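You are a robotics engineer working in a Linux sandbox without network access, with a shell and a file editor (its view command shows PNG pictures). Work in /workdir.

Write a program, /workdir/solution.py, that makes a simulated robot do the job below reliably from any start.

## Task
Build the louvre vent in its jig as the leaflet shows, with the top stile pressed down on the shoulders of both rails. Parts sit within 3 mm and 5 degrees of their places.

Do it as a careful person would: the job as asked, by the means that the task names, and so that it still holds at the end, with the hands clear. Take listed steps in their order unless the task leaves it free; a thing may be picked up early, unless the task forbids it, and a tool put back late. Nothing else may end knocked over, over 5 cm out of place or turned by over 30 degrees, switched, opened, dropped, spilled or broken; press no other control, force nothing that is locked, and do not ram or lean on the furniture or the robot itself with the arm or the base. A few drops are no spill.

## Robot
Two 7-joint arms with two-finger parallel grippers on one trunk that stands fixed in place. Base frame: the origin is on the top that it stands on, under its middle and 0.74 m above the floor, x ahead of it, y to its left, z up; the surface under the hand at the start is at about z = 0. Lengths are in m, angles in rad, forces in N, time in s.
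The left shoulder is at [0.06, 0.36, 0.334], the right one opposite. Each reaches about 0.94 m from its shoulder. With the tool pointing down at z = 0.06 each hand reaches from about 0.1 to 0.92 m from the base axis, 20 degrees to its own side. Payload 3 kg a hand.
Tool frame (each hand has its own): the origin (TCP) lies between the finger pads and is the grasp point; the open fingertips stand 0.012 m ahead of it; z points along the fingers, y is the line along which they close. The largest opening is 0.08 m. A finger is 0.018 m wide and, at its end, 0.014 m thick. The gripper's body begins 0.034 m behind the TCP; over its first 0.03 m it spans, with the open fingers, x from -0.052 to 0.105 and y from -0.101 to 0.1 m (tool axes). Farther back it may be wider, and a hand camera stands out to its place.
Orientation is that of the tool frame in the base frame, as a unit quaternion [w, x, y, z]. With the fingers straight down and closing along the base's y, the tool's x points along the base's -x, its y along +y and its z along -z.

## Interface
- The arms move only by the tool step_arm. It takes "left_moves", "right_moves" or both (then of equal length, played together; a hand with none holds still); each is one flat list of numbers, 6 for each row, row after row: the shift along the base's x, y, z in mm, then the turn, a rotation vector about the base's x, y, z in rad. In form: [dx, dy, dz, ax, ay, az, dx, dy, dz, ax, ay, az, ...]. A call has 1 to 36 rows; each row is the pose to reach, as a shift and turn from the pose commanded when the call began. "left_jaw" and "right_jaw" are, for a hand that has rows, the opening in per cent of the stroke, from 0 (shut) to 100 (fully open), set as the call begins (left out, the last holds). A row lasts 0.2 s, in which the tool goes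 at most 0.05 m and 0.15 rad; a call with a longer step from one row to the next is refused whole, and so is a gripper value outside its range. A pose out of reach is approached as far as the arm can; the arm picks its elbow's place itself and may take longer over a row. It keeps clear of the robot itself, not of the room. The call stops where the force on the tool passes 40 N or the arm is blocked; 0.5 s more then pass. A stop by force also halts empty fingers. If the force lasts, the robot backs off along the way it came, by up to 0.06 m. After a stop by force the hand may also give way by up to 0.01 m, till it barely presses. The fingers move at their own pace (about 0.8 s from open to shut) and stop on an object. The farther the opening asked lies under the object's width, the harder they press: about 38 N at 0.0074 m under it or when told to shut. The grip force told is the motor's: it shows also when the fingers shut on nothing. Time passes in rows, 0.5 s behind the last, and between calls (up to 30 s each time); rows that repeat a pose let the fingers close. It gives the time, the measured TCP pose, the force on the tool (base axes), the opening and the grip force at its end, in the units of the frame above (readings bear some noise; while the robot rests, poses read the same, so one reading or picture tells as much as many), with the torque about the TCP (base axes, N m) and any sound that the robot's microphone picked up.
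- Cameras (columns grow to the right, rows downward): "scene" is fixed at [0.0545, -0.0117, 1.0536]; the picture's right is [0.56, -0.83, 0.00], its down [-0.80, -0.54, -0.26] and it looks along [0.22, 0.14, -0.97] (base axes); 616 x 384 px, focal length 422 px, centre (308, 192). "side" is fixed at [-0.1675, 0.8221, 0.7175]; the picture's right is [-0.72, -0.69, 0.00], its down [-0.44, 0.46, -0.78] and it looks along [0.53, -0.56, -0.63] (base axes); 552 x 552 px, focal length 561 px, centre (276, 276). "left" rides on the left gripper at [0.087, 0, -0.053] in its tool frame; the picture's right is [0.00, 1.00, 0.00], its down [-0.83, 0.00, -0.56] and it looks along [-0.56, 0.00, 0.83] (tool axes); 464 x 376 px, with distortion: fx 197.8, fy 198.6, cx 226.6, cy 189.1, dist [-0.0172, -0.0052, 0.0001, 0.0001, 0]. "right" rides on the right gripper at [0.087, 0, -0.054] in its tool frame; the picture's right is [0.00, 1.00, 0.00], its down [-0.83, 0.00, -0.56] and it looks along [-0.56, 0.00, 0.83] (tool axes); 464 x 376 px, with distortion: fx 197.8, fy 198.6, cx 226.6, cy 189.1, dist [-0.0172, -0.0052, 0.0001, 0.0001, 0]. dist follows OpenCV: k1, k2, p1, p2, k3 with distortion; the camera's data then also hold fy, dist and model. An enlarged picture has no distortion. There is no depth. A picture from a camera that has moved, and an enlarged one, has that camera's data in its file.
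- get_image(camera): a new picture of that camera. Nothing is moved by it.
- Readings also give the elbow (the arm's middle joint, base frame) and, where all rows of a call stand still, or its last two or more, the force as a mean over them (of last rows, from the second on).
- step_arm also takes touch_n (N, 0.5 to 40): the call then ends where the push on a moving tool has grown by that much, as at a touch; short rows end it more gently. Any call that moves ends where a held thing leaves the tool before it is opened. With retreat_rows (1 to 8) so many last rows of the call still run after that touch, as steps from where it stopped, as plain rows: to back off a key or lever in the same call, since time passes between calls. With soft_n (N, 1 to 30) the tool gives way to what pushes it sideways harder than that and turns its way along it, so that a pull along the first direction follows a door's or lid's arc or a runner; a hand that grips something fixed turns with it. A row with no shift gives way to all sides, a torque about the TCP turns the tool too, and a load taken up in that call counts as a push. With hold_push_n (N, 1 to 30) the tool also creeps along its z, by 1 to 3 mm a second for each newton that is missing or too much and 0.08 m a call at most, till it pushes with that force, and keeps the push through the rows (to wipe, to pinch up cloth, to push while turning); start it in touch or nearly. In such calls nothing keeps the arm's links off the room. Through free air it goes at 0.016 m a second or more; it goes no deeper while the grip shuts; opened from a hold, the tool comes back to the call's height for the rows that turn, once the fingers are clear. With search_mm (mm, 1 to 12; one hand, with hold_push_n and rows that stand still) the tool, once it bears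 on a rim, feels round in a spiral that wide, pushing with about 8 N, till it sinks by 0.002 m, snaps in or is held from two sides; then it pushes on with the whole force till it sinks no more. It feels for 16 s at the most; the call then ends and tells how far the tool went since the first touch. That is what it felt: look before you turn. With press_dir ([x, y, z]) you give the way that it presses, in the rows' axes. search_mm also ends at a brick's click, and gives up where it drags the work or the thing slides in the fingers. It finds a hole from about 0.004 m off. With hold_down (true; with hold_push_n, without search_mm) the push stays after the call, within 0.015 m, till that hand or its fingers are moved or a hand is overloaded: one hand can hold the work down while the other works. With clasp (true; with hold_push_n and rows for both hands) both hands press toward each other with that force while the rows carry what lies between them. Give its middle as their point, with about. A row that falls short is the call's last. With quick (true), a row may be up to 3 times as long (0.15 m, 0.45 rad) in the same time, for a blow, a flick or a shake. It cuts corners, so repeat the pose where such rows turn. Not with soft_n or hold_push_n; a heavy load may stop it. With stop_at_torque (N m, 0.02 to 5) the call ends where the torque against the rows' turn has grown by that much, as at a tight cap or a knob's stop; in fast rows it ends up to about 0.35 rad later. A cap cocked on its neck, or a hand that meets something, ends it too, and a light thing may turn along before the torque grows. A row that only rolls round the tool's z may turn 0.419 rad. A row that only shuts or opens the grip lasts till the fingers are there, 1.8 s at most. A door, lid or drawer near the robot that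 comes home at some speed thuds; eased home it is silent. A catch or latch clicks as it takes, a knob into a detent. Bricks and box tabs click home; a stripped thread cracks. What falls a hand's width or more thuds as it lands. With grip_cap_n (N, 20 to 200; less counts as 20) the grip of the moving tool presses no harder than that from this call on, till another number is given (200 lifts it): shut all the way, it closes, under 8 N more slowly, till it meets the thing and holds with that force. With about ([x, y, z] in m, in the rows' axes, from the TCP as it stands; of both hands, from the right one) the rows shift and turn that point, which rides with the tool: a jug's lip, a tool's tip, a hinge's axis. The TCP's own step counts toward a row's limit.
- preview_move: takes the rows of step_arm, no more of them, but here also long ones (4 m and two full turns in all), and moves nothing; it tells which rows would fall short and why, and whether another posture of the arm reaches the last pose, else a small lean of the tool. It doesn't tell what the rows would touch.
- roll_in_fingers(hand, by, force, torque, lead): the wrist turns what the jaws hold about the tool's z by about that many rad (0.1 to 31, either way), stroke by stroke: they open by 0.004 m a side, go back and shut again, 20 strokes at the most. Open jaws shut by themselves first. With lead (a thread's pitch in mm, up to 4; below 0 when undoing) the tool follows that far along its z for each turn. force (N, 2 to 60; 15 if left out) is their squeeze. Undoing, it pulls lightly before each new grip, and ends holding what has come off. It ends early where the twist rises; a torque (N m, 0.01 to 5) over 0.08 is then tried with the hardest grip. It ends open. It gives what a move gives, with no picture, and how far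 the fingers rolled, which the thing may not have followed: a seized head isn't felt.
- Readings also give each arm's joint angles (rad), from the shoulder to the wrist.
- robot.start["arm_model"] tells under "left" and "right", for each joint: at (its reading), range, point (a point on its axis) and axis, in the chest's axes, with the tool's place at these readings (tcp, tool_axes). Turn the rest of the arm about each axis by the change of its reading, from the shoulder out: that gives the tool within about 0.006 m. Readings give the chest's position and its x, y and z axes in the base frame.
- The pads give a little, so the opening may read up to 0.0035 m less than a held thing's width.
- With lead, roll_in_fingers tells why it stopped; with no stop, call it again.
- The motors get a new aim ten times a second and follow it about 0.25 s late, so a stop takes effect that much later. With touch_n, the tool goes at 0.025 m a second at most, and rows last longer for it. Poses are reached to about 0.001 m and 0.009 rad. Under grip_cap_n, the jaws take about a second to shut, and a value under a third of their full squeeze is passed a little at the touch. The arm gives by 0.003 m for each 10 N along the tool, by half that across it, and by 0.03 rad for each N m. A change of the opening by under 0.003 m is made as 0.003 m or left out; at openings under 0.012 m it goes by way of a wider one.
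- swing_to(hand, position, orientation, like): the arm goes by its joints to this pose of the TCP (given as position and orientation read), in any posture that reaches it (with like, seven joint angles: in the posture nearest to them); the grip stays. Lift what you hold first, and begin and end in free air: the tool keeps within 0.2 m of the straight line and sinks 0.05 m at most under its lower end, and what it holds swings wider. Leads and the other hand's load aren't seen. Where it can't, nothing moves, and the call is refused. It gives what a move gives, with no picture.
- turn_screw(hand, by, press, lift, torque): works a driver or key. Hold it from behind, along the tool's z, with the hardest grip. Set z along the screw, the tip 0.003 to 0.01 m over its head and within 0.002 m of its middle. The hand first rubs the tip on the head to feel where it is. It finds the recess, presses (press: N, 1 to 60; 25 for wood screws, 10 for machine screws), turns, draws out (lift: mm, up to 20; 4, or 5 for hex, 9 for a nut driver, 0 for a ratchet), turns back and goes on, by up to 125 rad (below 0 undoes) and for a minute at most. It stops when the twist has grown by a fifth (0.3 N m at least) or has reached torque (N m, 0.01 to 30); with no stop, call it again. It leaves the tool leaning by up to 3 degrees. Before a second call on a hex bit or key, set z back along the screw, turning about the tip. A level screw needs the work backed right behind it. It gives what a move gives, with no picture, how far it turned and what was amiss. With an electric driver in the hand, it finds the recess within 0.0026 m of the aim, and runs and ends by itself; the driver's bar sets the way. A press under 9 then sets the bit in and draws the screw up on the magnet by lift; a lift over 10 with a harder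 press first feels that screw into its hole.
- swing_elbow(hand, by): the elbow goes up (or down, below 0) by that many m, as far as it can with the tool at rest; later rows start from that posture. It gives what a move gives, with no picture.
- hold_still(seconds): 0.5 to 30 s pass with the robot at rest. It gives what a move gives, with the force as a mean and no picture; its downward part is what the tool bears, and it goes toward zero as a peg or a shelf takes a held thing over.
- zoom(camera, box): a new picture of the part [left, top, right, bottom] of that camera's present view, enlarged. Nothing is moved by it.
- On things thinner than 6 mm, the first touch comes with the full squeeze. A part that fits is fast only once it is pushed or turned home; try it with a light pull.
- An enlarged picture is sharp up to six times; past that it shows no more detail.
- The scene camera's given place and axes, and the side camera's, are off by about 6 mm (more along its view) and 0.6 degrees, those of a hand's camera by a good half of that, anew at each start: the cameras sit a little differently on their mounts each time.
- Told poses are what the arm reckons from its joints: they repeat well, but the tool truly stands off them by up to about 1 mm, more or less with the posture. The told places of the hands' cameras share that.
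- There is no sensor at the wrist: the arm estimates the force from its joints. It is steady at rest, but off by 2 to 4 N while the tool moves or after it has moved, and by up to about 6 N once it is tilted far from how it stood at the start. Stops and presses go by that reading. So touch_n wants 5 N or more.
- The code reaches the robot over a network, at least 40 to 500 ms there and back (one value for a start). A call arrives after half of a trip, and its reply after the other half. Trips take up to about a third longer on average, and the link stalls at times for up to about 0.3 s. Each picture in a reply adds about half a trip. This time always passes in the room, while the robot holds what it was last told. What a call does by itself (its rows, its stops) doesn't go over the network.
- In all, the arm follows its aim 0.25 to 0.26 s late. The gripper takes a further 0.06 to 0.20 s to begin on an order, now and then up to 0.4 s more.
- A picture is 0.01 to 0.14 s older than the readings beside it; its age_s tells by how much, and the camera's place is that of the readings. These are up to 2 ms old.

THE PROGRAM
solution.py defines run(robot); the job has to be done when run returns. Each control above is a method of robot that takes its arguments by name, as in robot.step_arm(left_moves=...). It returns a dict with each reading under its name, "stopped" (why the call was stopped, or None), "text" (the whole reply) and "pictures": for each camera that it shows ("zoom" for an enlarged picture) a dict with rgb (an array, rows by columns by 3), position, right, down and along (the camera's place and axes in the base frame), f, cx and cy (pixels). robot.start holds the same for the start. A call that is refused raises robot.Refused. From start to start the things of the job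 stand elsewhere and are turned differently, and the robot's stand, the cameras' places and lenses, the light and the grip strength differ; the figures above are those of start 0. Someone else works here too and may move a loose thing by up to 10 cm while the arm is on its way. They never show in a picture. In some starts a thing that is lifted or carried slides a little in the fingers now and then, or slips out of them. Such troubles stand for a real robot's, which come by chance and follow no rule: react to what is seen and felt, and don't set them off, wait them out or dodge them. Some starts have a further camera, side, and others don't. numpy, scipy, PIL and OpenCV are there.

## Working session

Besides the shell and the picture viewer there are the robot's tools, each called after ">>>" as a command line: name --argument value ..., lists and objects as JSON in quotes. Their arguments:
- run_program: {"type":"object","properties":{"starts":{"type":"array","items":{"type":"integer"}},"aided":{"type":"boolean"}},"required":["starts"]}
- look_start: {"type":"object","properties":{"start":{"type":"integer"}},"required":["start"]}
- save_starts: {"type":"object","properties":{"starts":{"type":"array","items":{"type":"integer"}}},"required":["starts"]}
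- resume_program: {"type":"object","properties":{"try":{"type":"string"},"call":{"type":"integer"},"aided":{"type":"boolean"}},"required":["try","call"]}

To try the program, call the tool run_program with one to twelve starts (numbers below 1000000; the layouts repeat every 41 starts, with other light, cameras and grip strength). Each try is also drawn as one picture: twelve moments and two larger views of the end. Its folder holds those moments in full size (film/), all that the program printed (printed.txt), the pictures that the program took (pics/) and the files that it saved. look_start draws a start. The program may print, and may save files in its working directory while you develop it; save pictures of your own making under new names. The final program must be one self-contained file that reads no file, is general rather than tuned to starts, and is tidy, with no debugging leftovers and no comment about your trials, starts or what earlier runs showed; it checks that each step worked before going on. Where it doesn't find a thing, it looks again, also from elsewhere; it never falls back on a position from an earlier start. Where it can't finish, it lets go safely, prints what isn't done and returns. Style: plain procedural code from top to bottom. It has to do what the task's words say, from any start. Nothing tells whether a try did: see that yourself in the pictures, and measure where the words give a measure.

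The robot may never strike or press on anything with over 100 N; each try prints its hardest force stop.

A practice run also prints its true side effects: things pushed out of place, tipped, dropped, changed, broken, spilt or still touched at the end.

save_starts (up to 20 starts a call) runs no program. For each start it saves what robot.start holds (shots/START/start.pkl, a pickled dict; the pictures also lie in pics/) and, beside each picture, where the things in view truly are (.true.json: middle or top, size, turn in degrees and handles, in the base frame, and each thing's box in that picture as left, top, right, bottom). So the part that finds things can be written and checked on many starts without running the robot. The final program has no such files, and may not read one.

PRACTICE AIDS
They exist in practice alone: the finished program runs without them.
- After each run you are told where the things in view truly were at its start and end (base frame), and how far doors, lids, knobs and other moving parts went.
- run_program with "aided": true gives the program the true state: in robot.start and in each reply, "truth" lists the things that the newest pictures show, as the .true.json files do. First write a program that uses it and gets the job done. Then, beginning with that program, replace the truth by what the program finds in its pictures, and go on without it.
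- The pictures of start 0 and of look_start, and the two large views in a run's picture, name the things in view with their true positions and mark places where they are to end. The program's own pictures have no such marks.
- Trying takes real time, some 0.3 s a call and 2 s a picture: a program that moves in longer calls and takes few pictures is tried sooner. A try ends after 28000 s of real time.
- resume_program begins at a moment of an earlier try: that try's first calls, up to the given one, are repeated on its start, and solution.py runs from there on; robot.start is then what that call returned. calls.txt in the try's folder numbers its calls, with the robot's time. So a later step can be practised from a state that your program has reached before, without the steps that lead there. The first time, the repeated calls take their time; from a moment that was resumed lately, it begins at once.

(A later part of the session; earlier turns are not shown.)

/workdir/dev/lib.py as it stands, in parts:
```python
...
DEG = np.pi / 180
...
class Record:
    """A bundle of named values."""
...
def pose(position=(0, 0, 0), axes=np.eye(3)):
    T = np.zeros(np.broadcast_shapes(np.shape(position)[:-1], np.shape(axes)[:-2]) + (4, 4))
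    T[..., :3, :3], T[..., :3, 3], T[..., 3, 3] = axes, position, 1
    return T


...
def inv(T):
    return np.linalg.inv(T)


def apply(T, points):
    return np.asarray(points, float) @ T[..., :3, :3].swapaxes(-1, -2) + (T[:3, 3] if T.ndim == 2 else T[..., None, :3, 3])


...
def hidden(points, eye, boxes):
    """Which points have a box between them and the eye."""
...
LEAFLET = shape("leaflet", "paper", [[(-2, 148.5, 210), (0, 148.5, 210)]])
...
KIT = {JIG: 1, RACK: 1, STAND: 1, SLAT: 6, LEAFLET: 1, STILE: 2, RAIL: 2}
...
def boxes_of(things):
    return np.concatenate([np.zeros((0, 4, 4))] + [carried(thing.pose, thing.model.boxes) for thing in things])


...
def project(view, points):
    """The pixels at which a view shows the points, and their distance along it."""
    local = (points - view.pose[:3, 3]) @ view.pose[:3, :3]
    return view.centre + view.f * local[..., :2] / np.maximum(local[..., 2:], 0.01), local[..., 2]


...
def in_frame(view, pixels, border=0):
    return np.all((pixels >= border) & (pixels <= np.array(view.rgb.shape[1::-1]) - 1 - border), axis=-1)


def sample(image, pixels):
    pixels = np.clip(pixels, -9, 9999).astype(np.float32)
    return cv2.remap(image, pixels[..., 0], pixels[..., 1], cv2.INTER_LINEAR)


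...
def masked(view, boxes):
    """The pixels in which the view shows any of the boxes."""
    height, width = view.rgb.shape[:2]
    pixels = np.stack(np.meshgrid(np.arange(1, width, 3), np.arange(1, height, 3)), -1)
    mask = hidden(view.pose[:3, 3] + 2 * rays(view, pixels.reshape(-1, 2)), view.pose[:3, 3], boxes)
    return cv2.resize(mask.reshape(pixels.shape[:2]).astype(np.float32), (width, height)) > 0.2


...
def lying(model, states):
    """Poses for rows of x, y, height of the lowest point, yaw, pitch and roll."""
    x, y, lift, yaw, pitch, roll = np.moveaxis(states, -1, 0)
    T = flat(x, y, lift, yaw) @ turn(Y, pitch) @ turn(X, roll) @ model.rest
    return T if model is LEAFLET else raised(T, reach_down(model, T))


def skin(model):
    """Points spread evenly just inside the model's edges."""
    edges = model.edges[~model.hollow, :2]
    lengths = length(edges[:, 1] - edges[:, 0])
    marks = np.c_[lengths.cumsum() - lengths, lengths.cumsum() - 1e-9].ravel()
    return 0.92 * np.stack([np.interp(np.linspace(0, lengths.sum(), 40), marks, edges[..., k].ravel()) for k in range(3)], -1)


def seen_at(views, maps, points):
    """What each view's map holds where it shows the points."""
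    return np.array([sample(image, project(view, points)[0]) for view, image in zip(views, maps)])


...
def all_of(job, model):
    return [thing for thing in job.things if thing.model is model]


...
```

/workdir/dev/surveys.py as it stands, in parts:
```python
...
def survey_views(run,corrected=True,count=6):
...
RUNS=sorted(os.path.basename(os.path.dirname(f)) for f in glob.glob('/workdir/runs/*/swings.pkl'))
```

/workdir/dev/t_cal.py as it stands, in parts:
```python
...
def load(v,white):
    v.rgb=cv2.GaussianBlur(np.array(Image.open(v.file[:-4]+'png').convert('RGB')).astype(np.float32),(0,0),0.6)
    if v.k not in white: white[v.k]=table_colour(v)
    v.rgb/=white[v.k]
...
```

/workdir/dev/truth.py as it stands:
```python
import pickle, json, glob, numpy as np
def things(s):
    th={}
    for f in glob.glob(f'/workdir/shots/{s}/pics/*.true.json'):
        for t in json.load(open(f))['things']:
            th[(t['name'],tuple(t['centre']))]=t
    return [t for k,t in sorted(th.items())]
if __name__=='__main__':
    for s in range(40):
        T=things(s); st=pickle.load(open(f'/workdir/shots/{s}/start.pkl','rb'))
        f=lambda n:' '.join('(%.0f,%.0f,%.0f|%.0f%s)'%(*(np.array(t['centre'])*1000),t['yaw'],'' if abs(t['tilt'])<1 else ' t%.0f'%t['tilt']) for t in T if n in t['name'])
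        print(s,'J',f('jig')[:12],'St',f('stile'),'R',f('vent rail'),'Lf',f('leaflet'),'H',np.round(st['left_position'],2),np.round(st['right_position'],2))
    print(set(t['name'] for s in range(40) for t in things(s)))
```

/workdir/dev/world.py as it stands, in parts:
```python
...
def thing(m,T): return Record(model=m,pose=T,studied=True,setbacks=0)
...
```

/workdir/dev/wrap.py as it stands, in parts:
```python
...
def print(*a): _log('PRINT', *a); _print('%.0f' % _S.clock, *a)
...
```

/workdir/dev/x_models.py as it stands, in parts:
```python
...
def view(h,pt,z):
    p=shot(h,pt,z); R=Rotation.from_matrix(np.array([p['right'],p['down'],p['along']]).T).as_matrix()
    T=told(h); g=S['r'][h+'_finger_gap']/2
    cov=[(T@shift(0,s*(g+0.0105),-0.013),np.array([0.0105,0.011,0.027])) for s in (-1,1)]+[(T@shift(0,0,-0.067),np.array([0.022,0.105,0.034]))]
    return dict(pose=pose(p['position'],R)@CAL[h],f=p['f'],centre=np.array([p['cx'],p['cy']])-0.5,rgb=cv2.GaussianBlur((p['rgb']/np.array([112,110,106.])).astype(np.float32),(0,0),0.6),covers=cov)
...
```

View /workdir/view/leaf_025_start59.png

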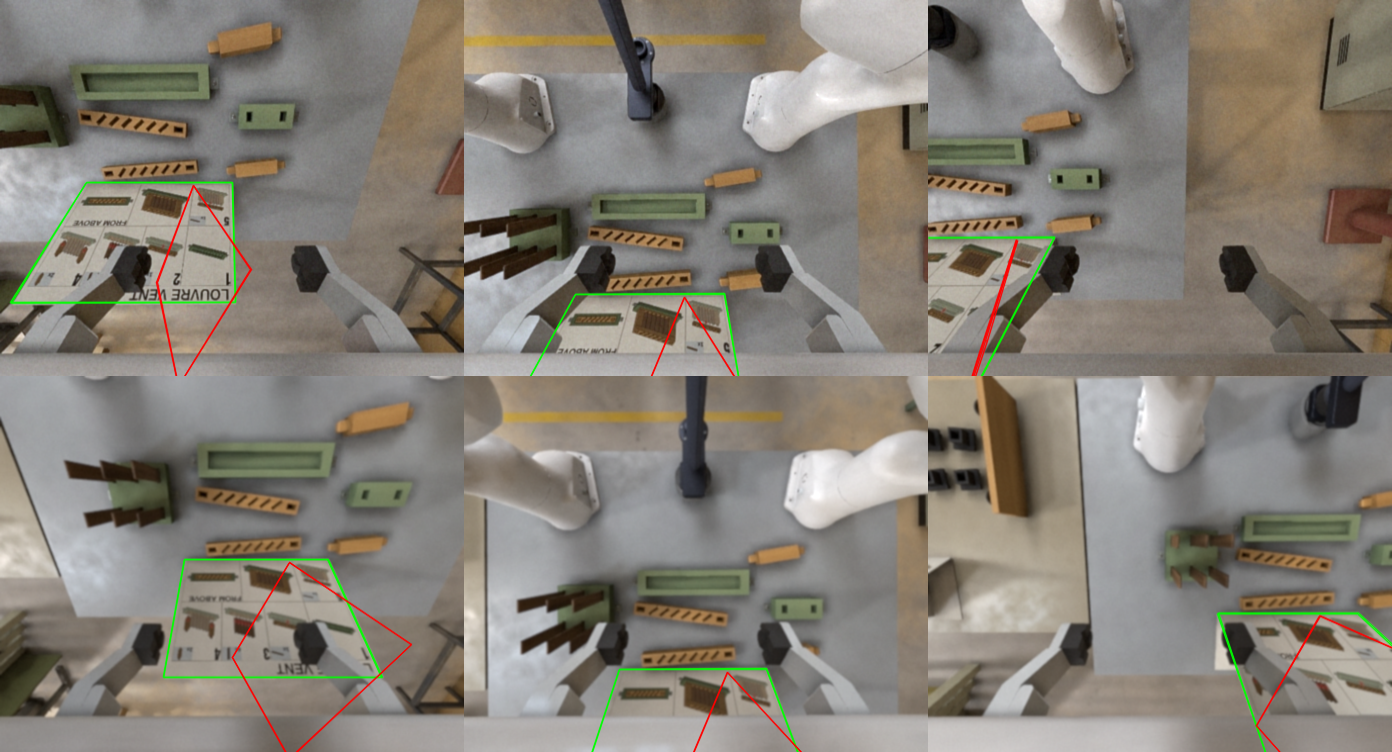

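View /workdir/view/leaf_ev.png

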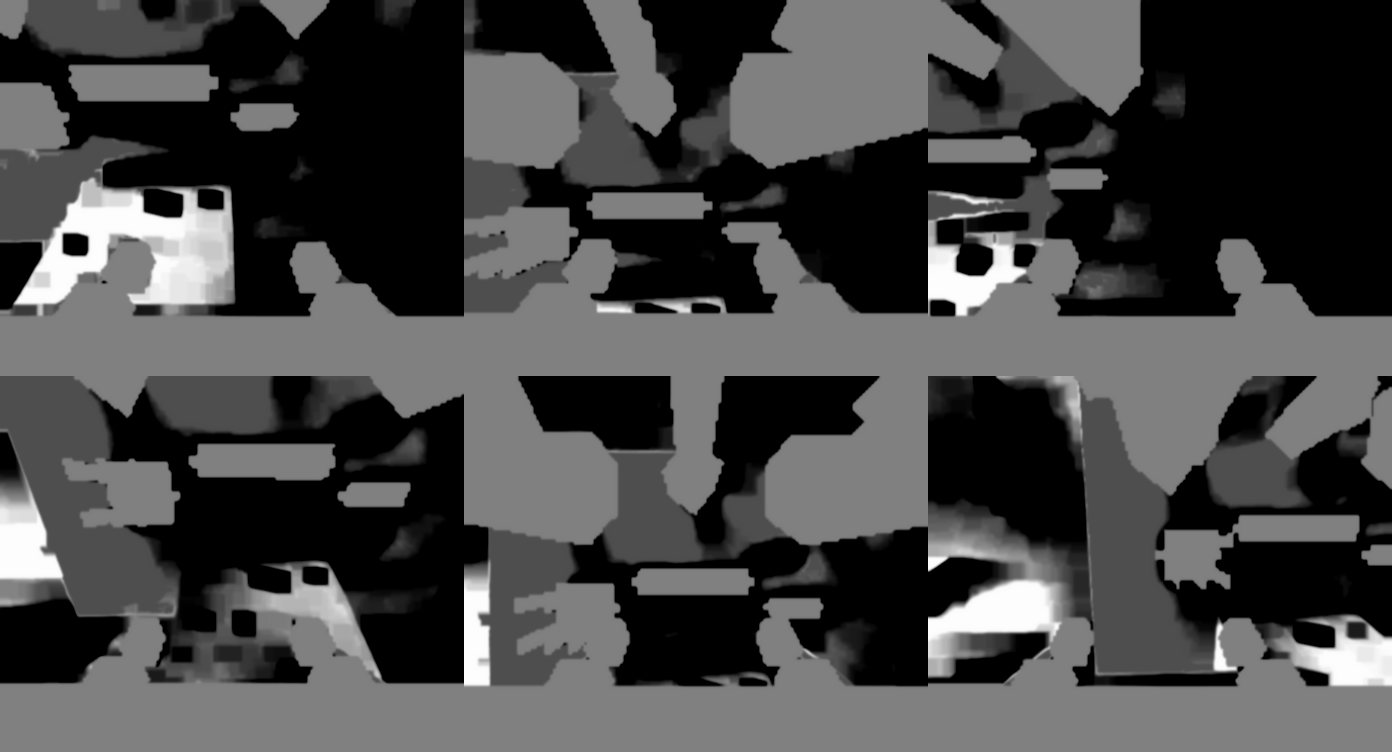

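```bash
cd /workdir/dev; export OMP_NUM_THREADS=1; cat world.py; cat > mk_cache.py <<'E'
from surveys import *
np.seterr(all='ignore'); np.set_printoptions(precision=2,suppress=True,linewidth=200)
out={}
for run in RUNS:
    try: job,views=survey_views(run,False)
    except Exception as e: print(run,e); continue
    true=all_of(job,LEAFLET)[0].pose
    out[run]=([dict(v.__dict__,arm=v.arm.name,rgb=v.rgb.astype(np.float16)) for v in views],[(t.model.name,t.pose) for t in job.things])
    spots=apply(true,np.random.default_rng(0).uniform(-0.9,0.9,(400,3))*LEAFLET.half); s=[]
    for v in views:
        p,d=project(v,spots); ok=in_frame(v,p,3)&~hidden(spots,v.pose[:3,3],v.covers)
        blank = cv2.morphologyEx(cv2.GaussianBlur(v.rgb, (0, 0), 1), cv2.MORPH_CLOSE, np.ones((15, 15)))
        if ok.sum()>100: c=np.median(sample(blank,p[None,ok])[0],0); s.append('%.2f/%.2f/%.2f'%(c[2],c[0]/c[2],c[1]/c[2]))
    foot=true@inv(LEAFLET.rest)
    print(run,len(views),foot[:2,3],'%.0f'%(np.arctan2(foot[1,0],foot[0,0])/DEG),' '.join(s))
pickle.dump(out,open('survey_cache.pkl','wb'))
E
python3 mk_cache.py
```

```text
from lib import *
import pickle
from truth import things
def down(x,y,z,yaw=0,tilt=0): return flat(x,y,z,yaw*DEG)@turn(Y,tilt*DEG)@pose(axes=np.diag([-1.,1,-1]))
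def thing(m,T): return Record(model=m,pose=T,studied=True,setbacks=0)
def true_things(s):
    T=things(s); out=[]
    sl=np.array([t['centre'] for t in T if 'slat' in t['name']])
    c=(sl.max(0)+sl.min(0))/2
    jx=round((c[0]-0.075-0.135)/0.05)*0.05+0.135; jy=round((c[1]+0.3)/0.05)*0.05
    out+=[thing(JIG,flat(jx,jy,0,90*DEG)),thing(RACK,flat(jx+0.075,jy-0.3,0,0)),thing(STAND,flat(jx+0.075,jy+0.29,0,0))]
    for t in T:
        x,y,z=t['centre']; yaw=t['yaw']*DEG
        if 'leaflet' in t['name']: out.append(thing(LEAFLET,flat(x,y,0,yaw+90*DEG)@shift(-0.0985)@LEAFLET.rest))
        if 'stile' in t['name']: out.append(thing(STILE,flat(x,y,z,yaw)))
        if 'rail' in t['name']: out.append(thing(RAIL,flat(x,y,z,yaw)@turn(X,t['tilt']*DEG)))
        if 'slat' in t['name']: out.append(thing(SLAT,flat(x,y,z,yaw)))
    return out
def world(s):
    st=pickle.load(open(f'/workdir/shots/{s}/start.pkl','rb'))
    arms=[read_arm(st,h) for h in ('left','right')]; arms[0].other,arms[1].other=arms[1],arms[0]
    for a,sg in zip(arms,(1,-1)):
        a.joints=PARK; a.opening=0.04; a.told=tool_at(a,PARK)
    th=true_things(s)
    return Record(arms=arms,things=th,jig=th[0],tries=0,chance=0,random=np.random.default_rng(0))
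020_start0 6 [0.56 0.12] -3 1.33/1.07/1.04 1.20/1.07/1.04 1.29/1.08/1.05 1.23/1.08/1.04
020_start16 6 [0.39 0.1 ] 0 1.35/1.07/1.04 1.35/1.07/1.04 1.18/1.08/1.05 1.35/1.07/1.04 1.36/1.07/1.04 1.31/1.07/1.04
020_start22 6 [0.38 0.12] 3 1.38/1.08/1.05 1.27/1.08/1.04 1.33/1.08/1.05 1.40/1.07/1.04 1.37/1.07/1.04 1.42/1.07/1.04
020_start8 6 [0.51 0.1 ] 4 1.41/1.04/1.03 1.42/1.05/1.03 1.43/1.04/1.03 1.65/1.05/1.03
021_start16 6 [0.39 0.1 ] 0 1.33/1.08/1.05 1.29/1.08/1.05 1.25/1.08/1.05 1.36/1.07/1.04 1.26/1.07/1.04 1.41/1.06/1.04
021_start22 6 [0.38 0.12] 3 1.37/1.08/1.05 1.21/1.08/1.05 1.39/1.08/1.05 1.41/1.07/1.04 1.41/1.07/1.04 1.42/1.07/1.04
021_start27 6 [ 0.41 -0.02] -1 1.49/1.06/1.03 1.58/1.03/1.01 1.39/1.06/1.03 1.38/1.06/1.03 1.37/1.07/1.04 1.23/1.07/1.03
021_start8 6 [0.51 0.1 ] 4 1.40/1.05/1.03 1.47/1.06/1.04 1.42/1.05/1.03 1.40/1.05/1.03
022_start42 6 [0.58 0.06] 3 1.46/1.08/1.04 1.30/1.09/1.05 1.31/1.09/1.05 1.37/1.09/1.05
022_start43 6 [0.56 0.2 ] 0 1.36/1.09/1.06 1.37/1.07/1.04 1.43/1.09/1.06
022_start44 6 [0.56 0.01] -3 1.47/1.07/1.04 1.51/1.08/1.05 1.22/1.10/1.06 1.37/1.09/1.05
022_start45 6 [ 0.52 -0.07] -2 1.45/1.06/1.03 1.50/1.07/1.04 1.23/1.08/1.04 1.36/1.08/1.04
022_start47 6 [0.56 0.11] -4 1.27/1.12/1.07 1.27/1.11/1.07 1.24/1.13/1.07 1.18/1.13/1.08
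022_start48 6 [0.57 0.09] 1 1.34/1.08/1.05 1.42/1.09/1.06 1.28/1.10/1.06 1.31/1.09/1.06
022_start51 6 [0.54 0.01] -1 1.32/1.09/1.06 1.24/1.09/1.06 1.19/1.10/1.06 1.31/1.11/1.06
022_start52 6 [ 0.45 -0.02] 3 1.53/1.06/1.03 1.36/1.08/1.03 1.42/1.07/1.04 1.40/1.05/1.03 1.14/1.09/1.04 1.24/1.07/1.04
022_start55 6 [0.54 0.05] 0 1.20/1.08/1.06 1.29/1.09/1.06 1.17/1.09/1.06 1.39/1.09/1.06
022_start56 6 [0.41 0.12] -3 1.40/1.09/1.05 1.27/1.10/1.06 1.48/1.09/1.05 1.39/1.09/1.06 1.26/1.10/1.06 1.32/1.09/1.06
022_start58 6 [0.58 0.14] -1 1.30/1.10/1.06 1.26/1.10/1.06 1.37/1.10/1.06 1.34/1.12/1.07
022_start68 6 [ 0.41 -0.02] -1 1.49/1.05/1.03 1.53/1.06/1.03 1.54/1.06/1.04 1.41/1.04/1.02 1.35/1.04/1.03 1.33/1.05/1.03
025_start43 6 [0.56 0.2 ] 0 1.35/1.10/1.06 1.31/1.07/1.04 1.43/1.09/1.06 1.57/1.10/1.06
025_start45 6 [ 0.52 -0.07] -2 1.45/1.06/1.03 1.49/1.07/1.04 1.23/1.07/1.04 1.42/1.07/1.04
025_start59 6 [0.54 0.  ] 0 1.23/1.10/1.07 1.21/1.11/1.07 1.08/1.13/1.07 1.19/1.13/1.08
025_start60 6 [0.51 0.06] -2 1.47/1.11/1.06 1.46/1.12/1.07 1.43/1.11/1.06 1.49/1.11/1.07
025_start61 6 [0.59 0.  ] 0 1.44/1.10/1.06 1.44/1.12/1.07 1.27/1.10/1.06 1.40/1.10/1.06
025_start62 6 [0.54 0.05] 0 1.50/1.08/1.04 1.25/1.08/1.04 1.38/1.09/1.05 1.54/1.08/1.05
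025_start64 6 [0.59 0.1 ] 0 1.38/1.08/1.04 1.29/1.08/1.04 1.27/1.09/1.05 1.27/1.09/1.04
025_start65 6 [0.54 0.1 ] 0 1.29/1.09/1.05 1.35/1.09/1.05 1.27/1.08/1.06 1.46/1.10/1.06
025_start66 6 [ 0.51 -0.05] 0 1.51/1.08/1.05 1.67/1.09/1.05 1.24/1.10/1.06 1.40/1.09/1.05
025_start67 6 [0.53 0.11] 0 1.41/1.07/1.03 1.23/1.07/1.04 1.42/1.06/1.04 1.38/1.07/1.04
025_start69 6 [0.55 0.2 ] 1 1.28/1.11/1.07 1.29/1.12/1.07 1.33/1.11/1.07 1.49/1.12/1.07
025_start70 6 [0.56 0.14] 1 1.31/1.07/1.03 1.41/1.07/1.03 1.29/1.07/1.04 1.46/1.07/1.04
```

```bash
cd /workdir/dev; export OMP_NUM_THREADS=1; cat > t_leaf5.py <<'E'
import sys,lib
from world import *
np.seterr(all='ignore'); np.set_printoptions(precision=0,suppress=True,linewidth=200)
C=pickle.load(open('survey_cache.pkl','rb')); M={m.name:m for m in KIT}
def ev_old(view):
    blank = cv2.morphologyEx(cv2.GaussianBlur(view.rgb, (0, 0), 1), cv2.MORPH_CLOSE, np.ones((15, 15)))
    bright, warm = np.clip(6 * (blank[..., 2] - 1.1), -1, 1), np.clip(25 * (blank[..., 0] / blank[..., 2] - 1), 0, 1)
    return 0.7 * np.minimum(bright, warm) - 0.2
def make(size,ink_t,sig,dens,b0,floor=0):
    def ev(view):
        blank = cv2.morphologyEx(cv2.GaussianBlur(view.rgb, (0, 0), 1), cv2.MORPH_CLOSE, np.ones((size, size)))
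        ink = cv2.GaussianBlur((view.rgb[...,2] < ink_t*blank[...,2]).astype(np.float32),(0,0),sig)
        bright, warm = np.clip(6 * (blank[..., 2] - b0), floor, 1), np.clip(25 * (blank[..., 0] / blank[..., 2] - 1), 0, 1)
        return np.minimum.reduce([bright, warm, ink/dens]) - 0.35
    return ev
EV=dict(old=ev_old,a=make(21,0.75,8,0.12,0.9),b=make(25,0.7,8,0.12,0.9),c=make(15,0.75,10,0.1,0.85),d=make(21,0.75,8,0.12,1.0))
rng=np.random.default_rng(0)
spots=np.r_[skin(LEAFLET), rng.uniform(-0.9, 0.9, (60, 3)) * LEAFLET.half]
G=np.array(list(itertools.product(np.arange(0.1,0.8,0.02),np.arange(-0.5,0.6,0.03),[0],np.arange(-30,31,10)*DEG,[0],[0])))
P=apply(lying(LEAFLET,G),spots)
if __name__=='__main__':
  res={k:[] for k in EV}
  for run,(vs,th) in C.items():
    views=[Record(**dict(v,rgb=v['rgb'].astype(np.float32))) for v in vs]
    known=[thing(M[n],T) for n,T in th if n in ('jig','slat rack','rail stand')]; true=[T for n,T in th if n=='leaflet'][0]
    masks=[masked(v,np.concatenate([v.covers,boxes_of(known)])) for v in views]
    d=(lying(LEAFLET,G)-true)[:,:2,3]; far=(np.abs(d[:,0])>0.04)|(np.abs(d[:,1])>0.09)|(np.abs(G[:,3])>15*DEG)
    pix=[project(v,P)[0] for v in views]; line=run
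    for k,ev in EV.items():
        maps=[np.where(m,0,ev(v)).astype(np.float32) for v,m in zip(views,masks)]
        sc=np.mean([sample(im,p) for im,p in zip(maps,pix)],(0,2)); t=seen_at(views,maps,apply(true,spots)[None]).mean()
        res[k].append((t,sc[far].max())); line+='  %s %.2f/%.2f'%(k,t,sc[far].max())
    print(line,flush=True)
  for k,r in res.items(): r=np.array(r); print(k,'min true %.3f min margin %.3f mean margin %.3f'%(r[:,0].min(),(r[:,0]-r[:,1]).min(),(r[:,0]-r[:,1]).mean()))
E
python3 t_leaf5.py
```

```text
020_start0  old 0.03/0.07  a 0.20/0.16  b 0.19/0.16  c 0.21/0.16  d 0.17/0.15
020_start16  old 0.19/0.12  a 0.35/0.27  b 0.35/0.28  c 0.33/0.25  d 0.34/0.25
020_start22  old 0.19/0.14  a 0.33/0.28  b 0.33/0.29  c 0.33/0.26  d 0.32/0.27
020_start8  old 0.14/0.09  a 0.25/0.21  b 0.25/0.21  c 0.25/0.20  d 0.24/0.19
021_start16  old 0.21/0.14  a 0.35/0.27  b 0.35/0.28  c 0.34/0.25  d 0.34/0.25
021_start22  old 0.18/0.14  a 0.33/0.28  b 0.33/0.28  c 0.32/0.25  d 0.32/0.27
021_start27  old 0.17/0.09  a 0.32/0.25  b 0.32/0.27  c 0.31/0.23  d 0.30/0.23
021_start8  old 0.14/0.09  a 0.25/0.21  b 0.25/0.22  c 0.25/0.20  d 0.24/0.20
022_start42  old 0.11/0.09  a 0.20/0.17  b 0.19/0.17  c 0.19/0.17  d 0.19/0.16
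022_start43  old 0.13/0.11  a 0.21/0.17  b 0.20/0.17  c 0.21/0.16  d 0.20/0.16
022_start44  old 0.12/0.09  a 0.20/0.17  b 0.20/0.18  c 0.20/0.16  d 0.20/0.17
022_start45  old 0.10/0.09  a 0.24/0.19  b 0.24/0.20  c 0.25/0.18  d 0.22/0.17
022_start47  old 0.02/0.06  a 0.20/0.18  b 0.20/0.18  c 0.21/0.17  d 0.17/0.16
022_start48  old 0.09/0.07  a 0.18/0.17  b 0.18/0.16  c 0.17/0.15  d 0.17/0.16
022_start51  old 0.07/0.08  a 0.23/0.19  b 0.22/0.19  c 0.22/0.18  d 0.20/0.17
022_start52  old 0.13/0.10  a 0.31/0.25  b 0.31/0.25  c 0.31/0.24  d 0.28/0.23
022_start55  old 0.03/0.04  a 0.24/0.19  b 0.24/0.21  c 0.23/0.18  d 0.21/0.17
022_start56  old 0.20/0.16  a 0.35/0.28  b 0.35/0.28  c 0.35/0.28  d 0.33/0.26
022_start58  old 0.09/0.07  a 0.19/0.17  b 0.18/0.17  c 0.19/0.15  d 0.18/0.16
022_start68  old 0.17/0.09  a 0.32/0.25  b 0.32/0.27  c 0.31/0.23  d 0.31/0.24
025_start43  old 0.12/0.11  a 0.20/0.16  b 0.20/0.17  c 0.20/0.16  d 0.19/0.16
025_start45  old 0.10/0.09  a 0.24/0.19  b 0.24/0.20  c 0.24/0.18  d 0.22/0.17
025_start59  old -0.09/0.04  a 0.19/0.18  b 0.20/0.19  c 0.19/0.16  d 0.11/0.13
025_start60  old 0.17/0.11  a 0.26/0.22  b 0.26/0.23  c 0.26/0.22  d 0.26/0.21
025_start61  old 0.11/0.08  a 0.20/0.18  b 0.20/0.18  c 0.19/0.16  d 0.20/0.17
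025_start62  old 0.13/0.09  a 0.23/0.20  b 0.23/0.21  c 0.23/0.20  d 0.22/0.19
025_start64  old 0.05/0.07  a 0.17/0.15  b 0.17/0.16  c 0.16/0.14  d 0.16/0.15
025_start65  old 0.07/0.09  a 0.22/0.20  b 0.22/0.21  c 0.22/0.18  d 0.20/0.18
025_start66  old 0.11/0.08  a 0.26/0.21  b 0.26/0.22  c 0.27/0.20  d 0.24/0.19
025_start67  old 0.14/0.09  a 0.23/0.18  b 0.23/0.20  c 0.23/0.18  d 0.22/0.18
025_start69  old 0.12/0.10  a 0.22/0.18  b 0.22/0.18  c 0.22/0.17  d 0.21/0.17
025_start70  old 0.08/0.09  a 0.20/0.17  b 0.20/0.17  c 0.19/0.15  d 0.18/0.15
old min true -0.092 min margin -0.132 mean margin 0.020
a min true 0.169 min margin 0.012 mean margin 0.042
b min true 0.171 min margin 0.011 mean margin 0.035
c min true 0.163 min margin 0.021 mean margin 0.052
d min true 0.108 min margin -0.018 mean margin 0.039
```

```bash
cd /workdir/dev; export OMP_NUM_THREADS=1; python3 - <<'E'
s=open('t_leaf5.py').read()
a=s.index('EV=dict'); b=s.index('\n',a)
s=s[:a]+"EV=dict(c=make(15,0.75,10,0.1,0.85),e=make(15,0.75,10,0.1,0.7),f=make(11,0.75,12,0.07,0.7),g=make(15,0.8,12,0.1,0.75),h=make(15,0.75,12,0.07,0.75),i=make(11,0.8,10,0.1,0.6))"+s[b:]
open('t_leaf5.py','w').write(s)
E
python3 t_leaf5.py | tail -7
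```

```text
025_start70  c 0.19/0.15  e 0.20/0.17  f 0.20/0.16  g 0.23/0.18  h 0.23/0.17  i 0.19/0.17
c min true 0.163 min margin 0.021 mean margin 0.052
e min true 0.178 min margin 0.017 mean margin 0.043
f min true 0.181 min margin 0.009 mean margin 0.048
g min true 0.185 min margin 0.019 mean margin 0.053
h min true 0.187 min margin 0.019 mean margin 0.054
i min true 0.176 min margin 0.007 mean margin 0.035
```

```bash
cd /workdir; grep -h "wiggle" -B2 -A3 runs/025_*/log.txt | grep -v "work_views\|check_seated" | sed 's/  */ /g' | cut -c1-170 | head -120
```

```text
 173.6 fit measure_load stile f015 out 0.98 sides 0.98 n 142 merit 231 d [-1. -0.1 -0. ] [-0.2 0. -0.2] true-err [ 0.4 0.1 -0.4]
 178.0 feel right F 18 short 13.6 at [286.3 50.2 43.1] force [ 0.2 1.1 -1.1] load [285.3 50.3 28.6]
 178.0 wiggle right
 184.1 feel right F 18 short 8.4 at [286.5 50.4 37.9] force [-0.5 0.6 0. ] load [285.5 50.4 23.4]
 188.3 pick left slat at [ 317.8 -196.4 84.4] grip [ 0. 0. 71.] z[ 0. 0. -1.] y[-1. 0. 0.] cost 1.7
--
 220.0 fit measure_load stile f015 out 0.98 sides 0.98 n 132 merit 213 d [-0.2 -0.2 0.3] [-0.1 -0. -0.1] true-err [-0.7 -0.9 -0.1]
 224.8 feel right F 18 short 13.4 at [285.3 -0.3 42.8] force [1.2 0.2 1.3] load [285. -0.4 28.4]
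 224.8 wiggle right
 231.2 STOP stopped in row 6 (right hand): the force on the tool passed its limit at 72 N (the readings are from after the stop); the commanded pose is now the measured o
 231.2 feel right F 18 short 6.9 at [284.9 0.9 36.3] force [-1. -2.1 7.7] load [284.7 0.8 21.9]
```

```bash
cd /workdir; cat > solution.py <<'E'
import numpy as np
def show(r): print(round(r['clock'],2), np.round(np.array(r['right_position'])*1000,1), r['right_force'], r.get('stopped'), '|', r.get('text','')[:300].replace('\n',' '))
def run(robot):
    show(robot.start)
    show(robot.hold_still(seconds=0.5))
    show(robot.step_arm(right_moves=[0]*6))
    show(robot.step_arm(right_moves=[0,0,4,0,0,0]*2))
    for k in range(2):
        show(robot.step_arm(right_moves=[0]*6*8,hold_push_n=12,press_dir=[0,0,-1]))
        show(robot.hold_still(seconds=0.5))
        show(robot.step_arm(right_moves=[0]*6))
        show(robot.step_arm(right_moves=[0,0,3,0,0,0]*2))
    for k in range(12):
        r=robot.step_arm(right_moves=[0,0,-1,0,0,0]*3); show(r)
        if r['stopped']: break
E

```

```text
(no output)
```

>>> resume_program --try "025_start67" --call 94

```text
start 67: the program ran to its end; ended at 259 s after 23 calls; force stops 0; side effects: vent stile0 is still touched; picture: runs/026_start67/film.png
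truly, at the start (base frame, m): slotted stile middle [0.366, -0.024, 0.012], turned -83.0 degrees; slotted stile middle [0.436, -0.071, 0.012], turned -89.0 degrees; vent rail middle [0.449, 0.247, 0.017], turned 144.0 degrees; vent rail middle [0.286, 0.379, 0.017], turned -7.0 degrees; louvre slat middle [0.318, -0.246, 0.085], turned 0.0 degrees; louvre slat middle [0.318, -0.298, 0.085], turned 0.0 degrees; louvre slat middle [0.318, -0.354, 0.085], turned 0.0 degrees; louvre slat middle [0.402, -0.25, 0.085], turned 0.0 degrees; louvre slat middle [0.402, -0.298, 0.085], turned 0.0 degrees; louvre slat middle [0.402, -0.35, 0.085], turned 0.0 degrees; leaflet middle [0.628, 0.11, 0.133], turned -90.0 degrees
truly, at the end (base frame, m): slotted stile middle [0.285, 0.001, 0.024], turned -90.0 degrees; slotted stile middle [0.436, -0.071, 0.012], turned -89.0 degrees; vent rail middle [0.449, 0.247, 0.017], turned 144.0 degrees; vent rail middle [0.286, 0.379, 0.017], turned -7.0 degrees; louvre slat middle [0.318, -0.246, 0.085], turned 0.0 degrees; louvre slat middle [0.318, -0.298, 0.085], turned 0.0 degrees; louvre slat middle [0.318, -0.354, 0.085], turned 0.0 degrees; louvre slat middle [0.402, -0.25, 0.085], turned 0.0 degrees; louvre slat middle [0.402, -0.298, 0.085], turned 0.0 degrees; louvre slat middle [0.402, -0.35, 0.085], turned 0.0 degrees; leaflet middle [0.628, 0.11, 0.133], turned -90.0 degrees
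0.819, -1.178, -0.871, 2.115
251.4 [285.2   0.8  36.3] [-2.5, -3.6, 17.6] None | clock: 251.4 left_position: [0.3316, 0.5472, 0.4813] left_orientation: [0.093, 0.711, 0.675, -0.175] left_force: [0.5, -0.5, -0.3] left_mean force: [0.41, -0.4, -0.24] left_wrist_torque: [-0.16, 0.17, -0.01] left_finger_gap: 0.08 left_grasp_force: 0.1 left_joint angles: [0.819, -1.178, -0.871, 2.115
252.7 [285.2   0.8  36.3] [-2.6, -3.8, 19.7] None | clock: 252.7 left_position: [0.3316, 0.5472, 0.4813] left_orientation: [0.093, 0.711, 0.675, -0.175] left_force: [0.4, -0.4, -0.3] left_mean force: [0.39, -0.4, -0.21] left_wrist_torque: [-0.17, 0.17, -0.01] left_finger_gap: 0.08 left_grasp_force: 0.0 left_joint angles: [0.819, -1.178, -0.871, 2.115
254.0 [285.3   0.8  36.3] [-2.9, -3.6, 20.1] None | clock: 254.0 left_position: [0.3316, 0.5472, 0.4813] left_orientation: [0.093, 0.711, 0.675, -0.175] left_force: [0.4, -0.5, -0.2] left_mean force: [0.38, -0.4, -0.22] left_wrist_torque: [-0.17, 0.17, -0.01] left_finger_gap: 0.08 left_grasp_force: 0.0 left_joint angles: [0.819, -1.178, -0.871, 2.115
255.3 [285.3   0.8  36.3] [-4.1, -5.2, 23.8] None | clock: 255.3 left_position: [0.3316, 0.5473, 0.4813] left_orientation: [0.093, 0.711, 0.675, -0.174] left_force: [0.3, -0.4, -0.2] left_mean force: [0.39, -0.39, -0.23] left_wrist_torque: [-0.16, 0.16, 0.0] left_finger_gap: 0.08 left_grasp_force: 0.0 left_joint angles: [0.819, -1.178, -0.871, 2.115,
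256.6 [285.3   0.8  36.3] [-5.2, -7.3, 30.2] None | clock: 256.6 left_position: [0.3316, 0.5472, 0.4813] left_orientation: [0.093, 0.711, 0.675, -0.174] left_force: [0.4, -0.3, -0.3] left_mean force: [0.37, -0.4, -0.25] left_wrist_torque: [-0.18, 0.17, 0.0] left_finger_gap: 0.08 left_grasp_force: 0.1 left_joint angles: [0.819, -1.178, -0.871, 2.115, 
257.9 [285.4   0.8  36.3] [-4.9, -6.5, 28.7] None | clock: 257.9 left_position: [0.3316, 0.5472, 0.4813] left_orientation: [0.093, 0.711, 0.675, -0.174] left_force: [0.5, -0.5, -0.3] left_mean force: [0.39, -0.41, -0.28] left_wrist_torque: [-0.16, 0.18, -0.01] left_finger_gap: 0.08 left_grasp_force: 0.0 left_joint angles: [0.819, -1.178, -0.871, 2.11
259.2 [285.4   0.8  36.3] [-7.2, -8.9, 35.6] None | clock: 259.2 left_position: [0.3315, 0.5473, 0.4814] left_orientation: [0.093, 0.711, 0.675, -0.174] left_force: [0.4, -0.3, -0.3] left_mean force: [0.37, -0.42, -0.31] left_wrist_torque: [-0.17, 0.17, 0.0] left_finger_gap: 0.08 left_grasp_force: 0.1 left_joint angles: [0.819, -1.178, -0.871, 2.115,
```

```bash
cd /workdir; cut -c1-90 runs/026_start67/printed.txt; head -1 runs/026_start67/printed.txt
```

```text
229.5 [285.1   0.5  37.8] [-0.7, -2.1, 8.6] None | clock: 229.5 left_position: [0.3316, 0.
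230.7 [285.1   0.5  37.7] [-1.8, -2.8, 11.6] None | clock: 230.7 left_position: [0.3316, 0
231.6 [285.1   0.5  37.6] [-1.6, -2.7, 10.2] None | clock: 231.6 left_position: [0.3316, 0
232.7 [284.9   0.5  37.6] [-0.1, 1.8, -1.4] None | clock: 232.7 left_position: [0.3317, 0.
234.9 [285.2   0.6  37.4] [-1.9, -2.3, 10.8] None | clock: 234.9 left_position: [0.3316, 0
236.2 [285.2   0.6  37.3] [-2.6, -2.9, 12.4] None | clock: 236.2 left_position: [0.3316, 0
237.1 [285.1   0.4  37.3] [-0.1, -0.3, 7.2] None | clock: 237.1 left_position: [0.3316, 0.
238.2 [285.    0.4  37.2] [-0.5, 0.8, 1.3] None | clock: 238.2 left_position: [0.3317, 0.5
240.5 [285.    0.4  37.1] [-1.2, -1.3, 8.7] None | clock: 240.5 left_position: [0.3317, 0.
241.7 [285.    0.4  37. ] [-3.2, -3.0, 11.7] None | clock: 241.7 left_position: [0.3317, 0
242.6 [285.    0.4  36.9] [-1.4, -1.4, 8.8] None | clock: 242.6 left_position: [0.3317, 0.
243.7 [285.1   0.5  36.9] [-0.1, 0.5, 2.8] None | clock: 243.7 left_position: [0.3317, 0.5
245.0 [285.1   0.5  36.8] [-1.8, -1.5, 8.0] None | clock: 245.0 left_position: [0.3317, 0.
246.2 [285.1   0.5  36.8] [-0.5, 0.2, 6.3] None | clock: 246.2 left_position: [0.3317, 0.5
247.6 [285.1   0.7  36.6] [-1.0, -1.7, 9.7] None | clock: 247.6 left_position: [0.3317, 0.
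248.8 [285.1   0.7  36.4] [-2.4, -2.9, 13.7] None | clock: 248.8 left_position: [0.3316, 0
250.1 [285.2   0.8  36.3] [-1.4, -1.2, 11.4] None | clock: 250.1 left_position: [0.3316, 0
251.4 [285.2   0.8  36.3] [-2.5, -3.6, 17.6] None | clock: 251.4 left_position: [0.3316, 0
252.7 [285.2   0.8  36.3] [-2.6, -3.8, 19.7] None | clock: 252.7 left_position: [0.3316, 0
254.0 [285.3   0.8  36.3] [-2.9, -3.6, 20.1] None | clock: 254.0 left_position: [0.3316, 0
255.3 [285.3   0.8  36.3] [-4.1, -5.2, 23.8] None | clock: 255.3 left_position: [0.3316, 0
256.6 [285.3   0.8  36.3] [-5.2, -7.3, 30.2] None | clock: 256.6 left_position: [0.3316, 0
257.9 [285.4   0.8  36.3] [-4.9, -6.5, 28.7] None | clock: 257.9 left_position: [0.3316, 0
259.2 [285.4   0.8  36.3] [-7.2, -8.9, 35.6] None | clock: 259.2 left_position: [0.3315, 0
229.5 [285.1   0.5  37.8] [-0.7, -2.1, 8.6] None | clock: 229.5 left_position: [0.3316, 0.5472, 0.4813] left_orientation: [0.093, 0.711, 0.675, -0.175] left_force: [0.3, -0.5, -0.1] left_wrist_torque: [-0.16, 0.16, -0.01] left_finger_gap: 0.08 left_grasp_force: 0.1 left_joint angles: [0.819, -1.178, -0.871, 2.115, -0.422, 1.963, -1.417] left_elbow: 
```

```bash
cd /workdir; cat > solution.py <<'E'
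import numpy as np
def show(tag,r): print(tag,round(r['clock'],2), np.round(np.array(r['right_position'])*1000,1), r['right_force'], r.get('stopped'))
def rows(d,n,rest=1):
    z=[d*(k+1)/n for k in range(n)]+[d]*rest
    return [float(v) for q in z for v in (0,0,q,0,0,0)]
def run(robot):
    show('start',robot.start)
    show('same',robot.step_arm(right_moves=rows(-8.4,5),touch_n=18))
    for k in range(3):
        show('up',robot.step_arm(right_moves=rows(5,1)))
        show('hold',robot.step_arm(right_moves=[0]*6*8,hold_push_n=12,press_dir=[0,0,-1]))
        show('same',robot.step_arm(right_moves=rows(-8.4,5),touch_n=18))
    for k in range(3):
        show('hold',robot.step_arm(right_moves=[0]*6*8,hold_push_n=12,press_dir=[0,0,-1]))
        show('up',robot.step_arm(right_moves=rows(5,1)))
        show('feel',robot.step_arm(right_moves=rows(-9,5),touch_n=18))
        show('again',robot.step_arm(right_moves=rows(-20,10),touch_n=18))
E

```

```text
(no output)
```

>>> resume_program --try "025_start67" --call 94

```text
start 67: the program ran to its end; ended at 267 s after 22 calls; force stops 1, the hardest at 80 N; side effects: vent stile0 is still touched; picture: runs/027_start67/film.png
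truly, at the start (base frame, m): slotted stile middle [0.366, -0.024, 0.012], turned -83.0 degrees; slotted stile middle [0.436, -0.071, 0.012], turned -89.0 degrees; vent rail middle [0.449, 0.247, 0.017], turned 144.0 degrees; vent rail middle [0.286, 0.379, 0.017], turned -7.0 degrees; louvre slat middle [0.318, -0.246, 0.085], turned 0.0 degrees; louvre slat middle [0.318, -0.298, 0.085], turned 0.0 degrees; louvre slat middle [0.318, -0.354, 0.085], turned 0.0 degrees; louvre slat middle [0.402, -0.25, 0.085], turned 0.0 degrees; louvre slat middle [0.402, -0.298, 0.085], turned 0.0 degrees; louvre slat middle [0.402, -0.35, 0.085], turned 0.0 degrees; leaflet middle [0.628, 0.11, 0.133], turned -90.0 degrees
truly, at the end (base frame, m): slotted stile middle [0.285, 0.0, 0.024], turned -90.0 degrees; slotted stile middle [0.436, -0.071, 0.012], turned -89.0 degrees; vent rail middle [0.449, 0.247, 0.017], turned 144.0 degrees; vent rail middle [0.286, 0.379, 0.017], turned -7.0 degrees; louvre slat middle [0.318, -0.246, 0.085], turned 0.0 degrees; louvre slat middle [0.318, -0.298, 0.085], turned 0.0 degrees; louvre slat middle [0.318, -0.354, 0.085], turned 0.0 degrees; louvre slat middle [0.402, -0.25, 0.085], turned 0.0 degrees; louvre slat middle [0.402, -0.298, 0.085], turned 0.0 degrees; louvre slat middle [0.402, -0.35, 0.085], turned 0.0 degrees; leaflet middle [0.628, 0.11, 0.133], turned -90.0 degrees
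 0.3, -2.4] None
hold 235.0 [285.5   1.   36.3] [-2.2, -3.3, 10.6] None
same 236.6 [285.5   1.   36.3] [-0.6, -0.4, 1.1] stopped in row 5 (right hand): the force on the tool changed by as much as was asked; the commanded pose now lies on the row's line, as far along as the tool got
up 237.7 [285.3   0.9  41.2] [-1.3, -0.1, -2.1] None
hold 240.0 [285.3   1.   36.3] [-1.8, -2.0, 12.2] None
same 241.6 [285.3   0.8  36.3] [-1.0, 0.1, -0.1] stopped in row 4 (right hand): the force on the tool changed by as much as was asked; the commanded pose now lies on the row's line, as far along as the tool got
up 242.7 [285.4   0.6  41.3] [0.8, 1.2, -1.9] None
hold 244.9 [285.4   0.4  36.2] [-2.8, -2.0, 12.4] None
same 246.4 [285.4   0.6  36.4] [-0.1, 1.3, -0.8] stopped in row 4 (right hand): the force on the tool changed by as much as was asked; the commanded pose now lies on the row's line, as far along as the tool got
hold 249.2 [285.4   0.7  36.2] [-2.1, -1.7, 10.3] None
up 250.3 [285.4   0.7  36.2] [-0.6, 1.3, -0.5] None
feel 252.1 [285.4   0.8  36.2] [1.1, 1.7, 2.4] stopped in row 5 (right hand): the force on the tool changed by as much as was asked; the commanded pose now lies on the row's line, as far along as the tool got
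again 253.7 [285.4   0.8  36.2] [-0.1, 1.7, 0.7] stopped in row 4 (right hand): the force on the tool changed by as much as was asked; the commanded pose now lies on the row's line, as far along as the tool got
hold 255.9 [285.5   1.1  36.1] [-2.7, -2.5, 14.7] None
up 257.0 [285.2   0.8  36.8] [0.1, 0.8, -1.3] None
feel 258.7 [285.3   1.1  36.4] [-0.7, -0.7, 3.6] stopped in row 5 (right hand): the force on the tool changed by as much as was asked; the commanded pose now lies on the row's line, as far along as the tool got
again 260.3 [285.2   1.1  36.4] [0.6, 1.8, 2.1] stopped in row 5 (right hand): the force on the tool changed by as much as was asked; the commanded pose now lies on the row's line, as far along as the tool got
hold 262.6 [285.3   1.1  36.4] [-0.8, -0.7, 10.2] None
up 263.7 [285.3   0.9  37.1] [1.5, 1.1, -1.4] None
feel 265.4 [285.3   1.   36.3] [-1.3, 0.5, 0.2] stopped in row 5 (right hand): the force on the tool changed by as much as was asked; the commanded pose now lies on the row's line, as far along as the tool got
again 266.9 [285.2   1.   36.5] [0.3, 0.9, -1.6] stopped in row 4 (right hand): the force on the tool changed by as much as was asked; the commanded pose now lies on the row's line, as far along as the tool got
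```

```bash
cd /workdir; cut -c1-200 runs/027_start67/printed.txt | head -5; grep -h "F 32" runs/025_*/log.txt | sed 's/  */ /g'; grep -h "limit" runs/02[0-5]_*/log.txt | cut -c1-130
```

```text
start 229.5 [285.1   0.5  37.8] [-0.7, -2.1, 8.6] None
same 231.1 [285.2   0.8  36.7] [-0.8, -0.7, -1.5] stopped in row 5 (right hand): the force on the tool passed its limit at 80 N (the readings are from after the stop); the commanded pose is now the me
up 232.7 [285.3   0.6  41. ] [1.4, 0.3, -2.4] None
hold 235.0 [285.5   1.   36.3] [-2.2, -3.3, 10.6] None
same 236.6 [285.5   1.   36.3] [-0.6, -0.4, 1.1] stopped in row 5 (right hand): the force on the tool changed by as much as was asked; the commanded pose now lies on the row's line, as far along as th
 857.3 feel left F 32 short 15.2 at [336.3 -13.3 182.1] force [0.9 1.2 1.4] load 
 870.5 feel left F 32 short 15.8 at [336.9 211.4 182.4] force [0. 1.2 1.5] load 
 729.5 feel right F 32 short 14.9 at [285.6 -62.5 182.4] force [0. 1.1 2.7] load 
 740.4 feel right F 32 short 16.1 at [285.5 162.4 182.4] force [1.3 1.1 2.5] load 
1422.3 feel right F 32 short 15.8 at [285.5 113.3 183.3] force [ 0. -1.7 0.2] load 
1433.9 feel right F 32 short 15.2 at [ 286.1 -111.5 182.8] force [0.6 0.2 2.5] load 
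 779.1 feel right F 32 short 15.6 at [285.5 163.9 182.5] force [1.3 0.7 1.6] load 
 789.7 feel right F 32 short 15.0 at [285.5 -62. 182.4] force [0.7 2. 1.1] load 
 739.5 feel right F 32 short 14.8 at [ 336.2 -111.8 181.6] force [1.5 1. 1.1] load 
 750.3 feel right F 32 short 14.6 at [335.2 113.2 181.3] force [1. 2.6 1.5] load 
 864.2 feel right F 32 short 15.8 at [286.3 163.7 182.3] force [0.2 1.8 0. ] load 
 874.3 feel right F 32 short 15.4 at [287.1 -61.2 182.1] force [ 0.7 2.1 -0.9] load 
 827.4 feel right F 32 short 15.1 at [336.9 213.8 181.9] force [-3.3 -6.4 27.2] load 
 838.8 feel right F 32 short 15.5 at [336.2 -10.9 182.4] force [-0.4 0.5 0.9] load 
 805.8 feel right F 32 short 15.7 at [284.1 214.5 182.4] force [-3.4 -7.1 30.3] load 
 816.7 feel right F 32 short 15.5 at [286.3 -10.9 182.5] force [-0.1 0.2 0.9] load 
 826.5 feel right F 32 short 16.1 at [286.2 163.4 182.4] force [-0.2 0.3 1.2] load 
 836.5 feel right F 32 short 16.1 at [288. -61.4 182.6] force [-1.3 -0.9 0.7] load 
 811.0 feel right F 32 short 15.3 at [ 285.9 -112.3 182.2] force [ 0. -1.8 3.2] load 
 822.4 feel right F 32 short 15.4 at [285.8 113.1 182.1] force [-1.1 0. 2.5] load 
 718.4 feel right F 32 short 15.3 at [336.7 -11.7 182.3] force [1.3 1.4 0.2] load 
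 728.9 feel right F 32 short 15.7 at [336.4 213.4 182.4] force [-3.1 -5.7 28.6] load 
 810.1 feel right F 32 short 16.8 at [336.5 213.6 183.4] force [0.3 0.1 0.8] load 
 820.5 feel right F 32 short 16.1 at [335.5 -12.3 182.9] force [0.7 1.1 1.6] load 
 157.6   STOP stopped in row 12 (right hand): the force on the tool passed its limit at 40 N (the readings are from after the stop
1754.3   STOP stopped in row 12 (left hand): the force on the tool passed its limit at 40 N (the readings are from after the stop)
1543.9   STOP stopped in row 12 (right hand): the force on the tool passed its limit at 40 N (the readings are from after the stop
 142.1   STOP stopped in row 1 (right hand): the force on the tool passed its limit at 40 N (the readings are from after the stop)
1213.3   STOP stopped (left hand): the force on the tool passed its limit at 40 N (the readings are from after the stop); the comm
1213.3 PRINT the left arm was stopped on its way: stopped (left hand): the force on the tool passed its limit at 40 N (the reading
 883.3   STOP stopped in row 3 (right hand): the force on the tool passed its limit at 40 N (the readings are from after the stop)
 561.3 STOP stopped (left hand): the force on the tool passed its limit at 50 N (the readings are from after the stop); the comman
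 561.3 PRINT the left arm was stopped on its way: stopped (left hand): the force on the tool passed its limit at 50 N (the reading
 231.2   STOP stopped in row 6 (right hand): the force on the tool passed its limit at 72 N (the readings are from after the stop)
```

```bash
cd /workdir; cat > solution.py <<'E'
import numpy as np
def run(robot):
    def show(tag,r):
        t=robot.get_image(camera='left')['truth']; t=t['things'] if isinstance(t,dict) else t
        s=min((x for x in t if 'stile' in x['name']),key=lambda x:x['centre'][0])
        print(tag,round(r['clock'],2), np.round(np.array(r['right_position'])*1000,1), r['right_orientation'], r['right_force'], r['right_wrist_torque'], r['right_finger_gap'], (r.get('stopped') or '')[30:90], s['centre'], s['yaw'], s.get('tilt'))
    def rows(d,n,rest=1):
        z=[d*(k+1)/n for k in range(n)]+[d]*rest
        return [float(v) for q in z for v in (0,0,q,0,0,0)]
    show('start',robot.start)
    show('up',robot.step_arm(right_moves=rows(5,1)))
    show('feel',robot.step_arm(right_moves=rows(-10,5),touch_n=18))
    show('feel',robot.step_arm(right_moves=rows(-14,7),touch_n=25))
    show('feel',robot.step_arm(right_moves=rows(-16,8),touch_n=30))
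E

```

```text
(no output)
```

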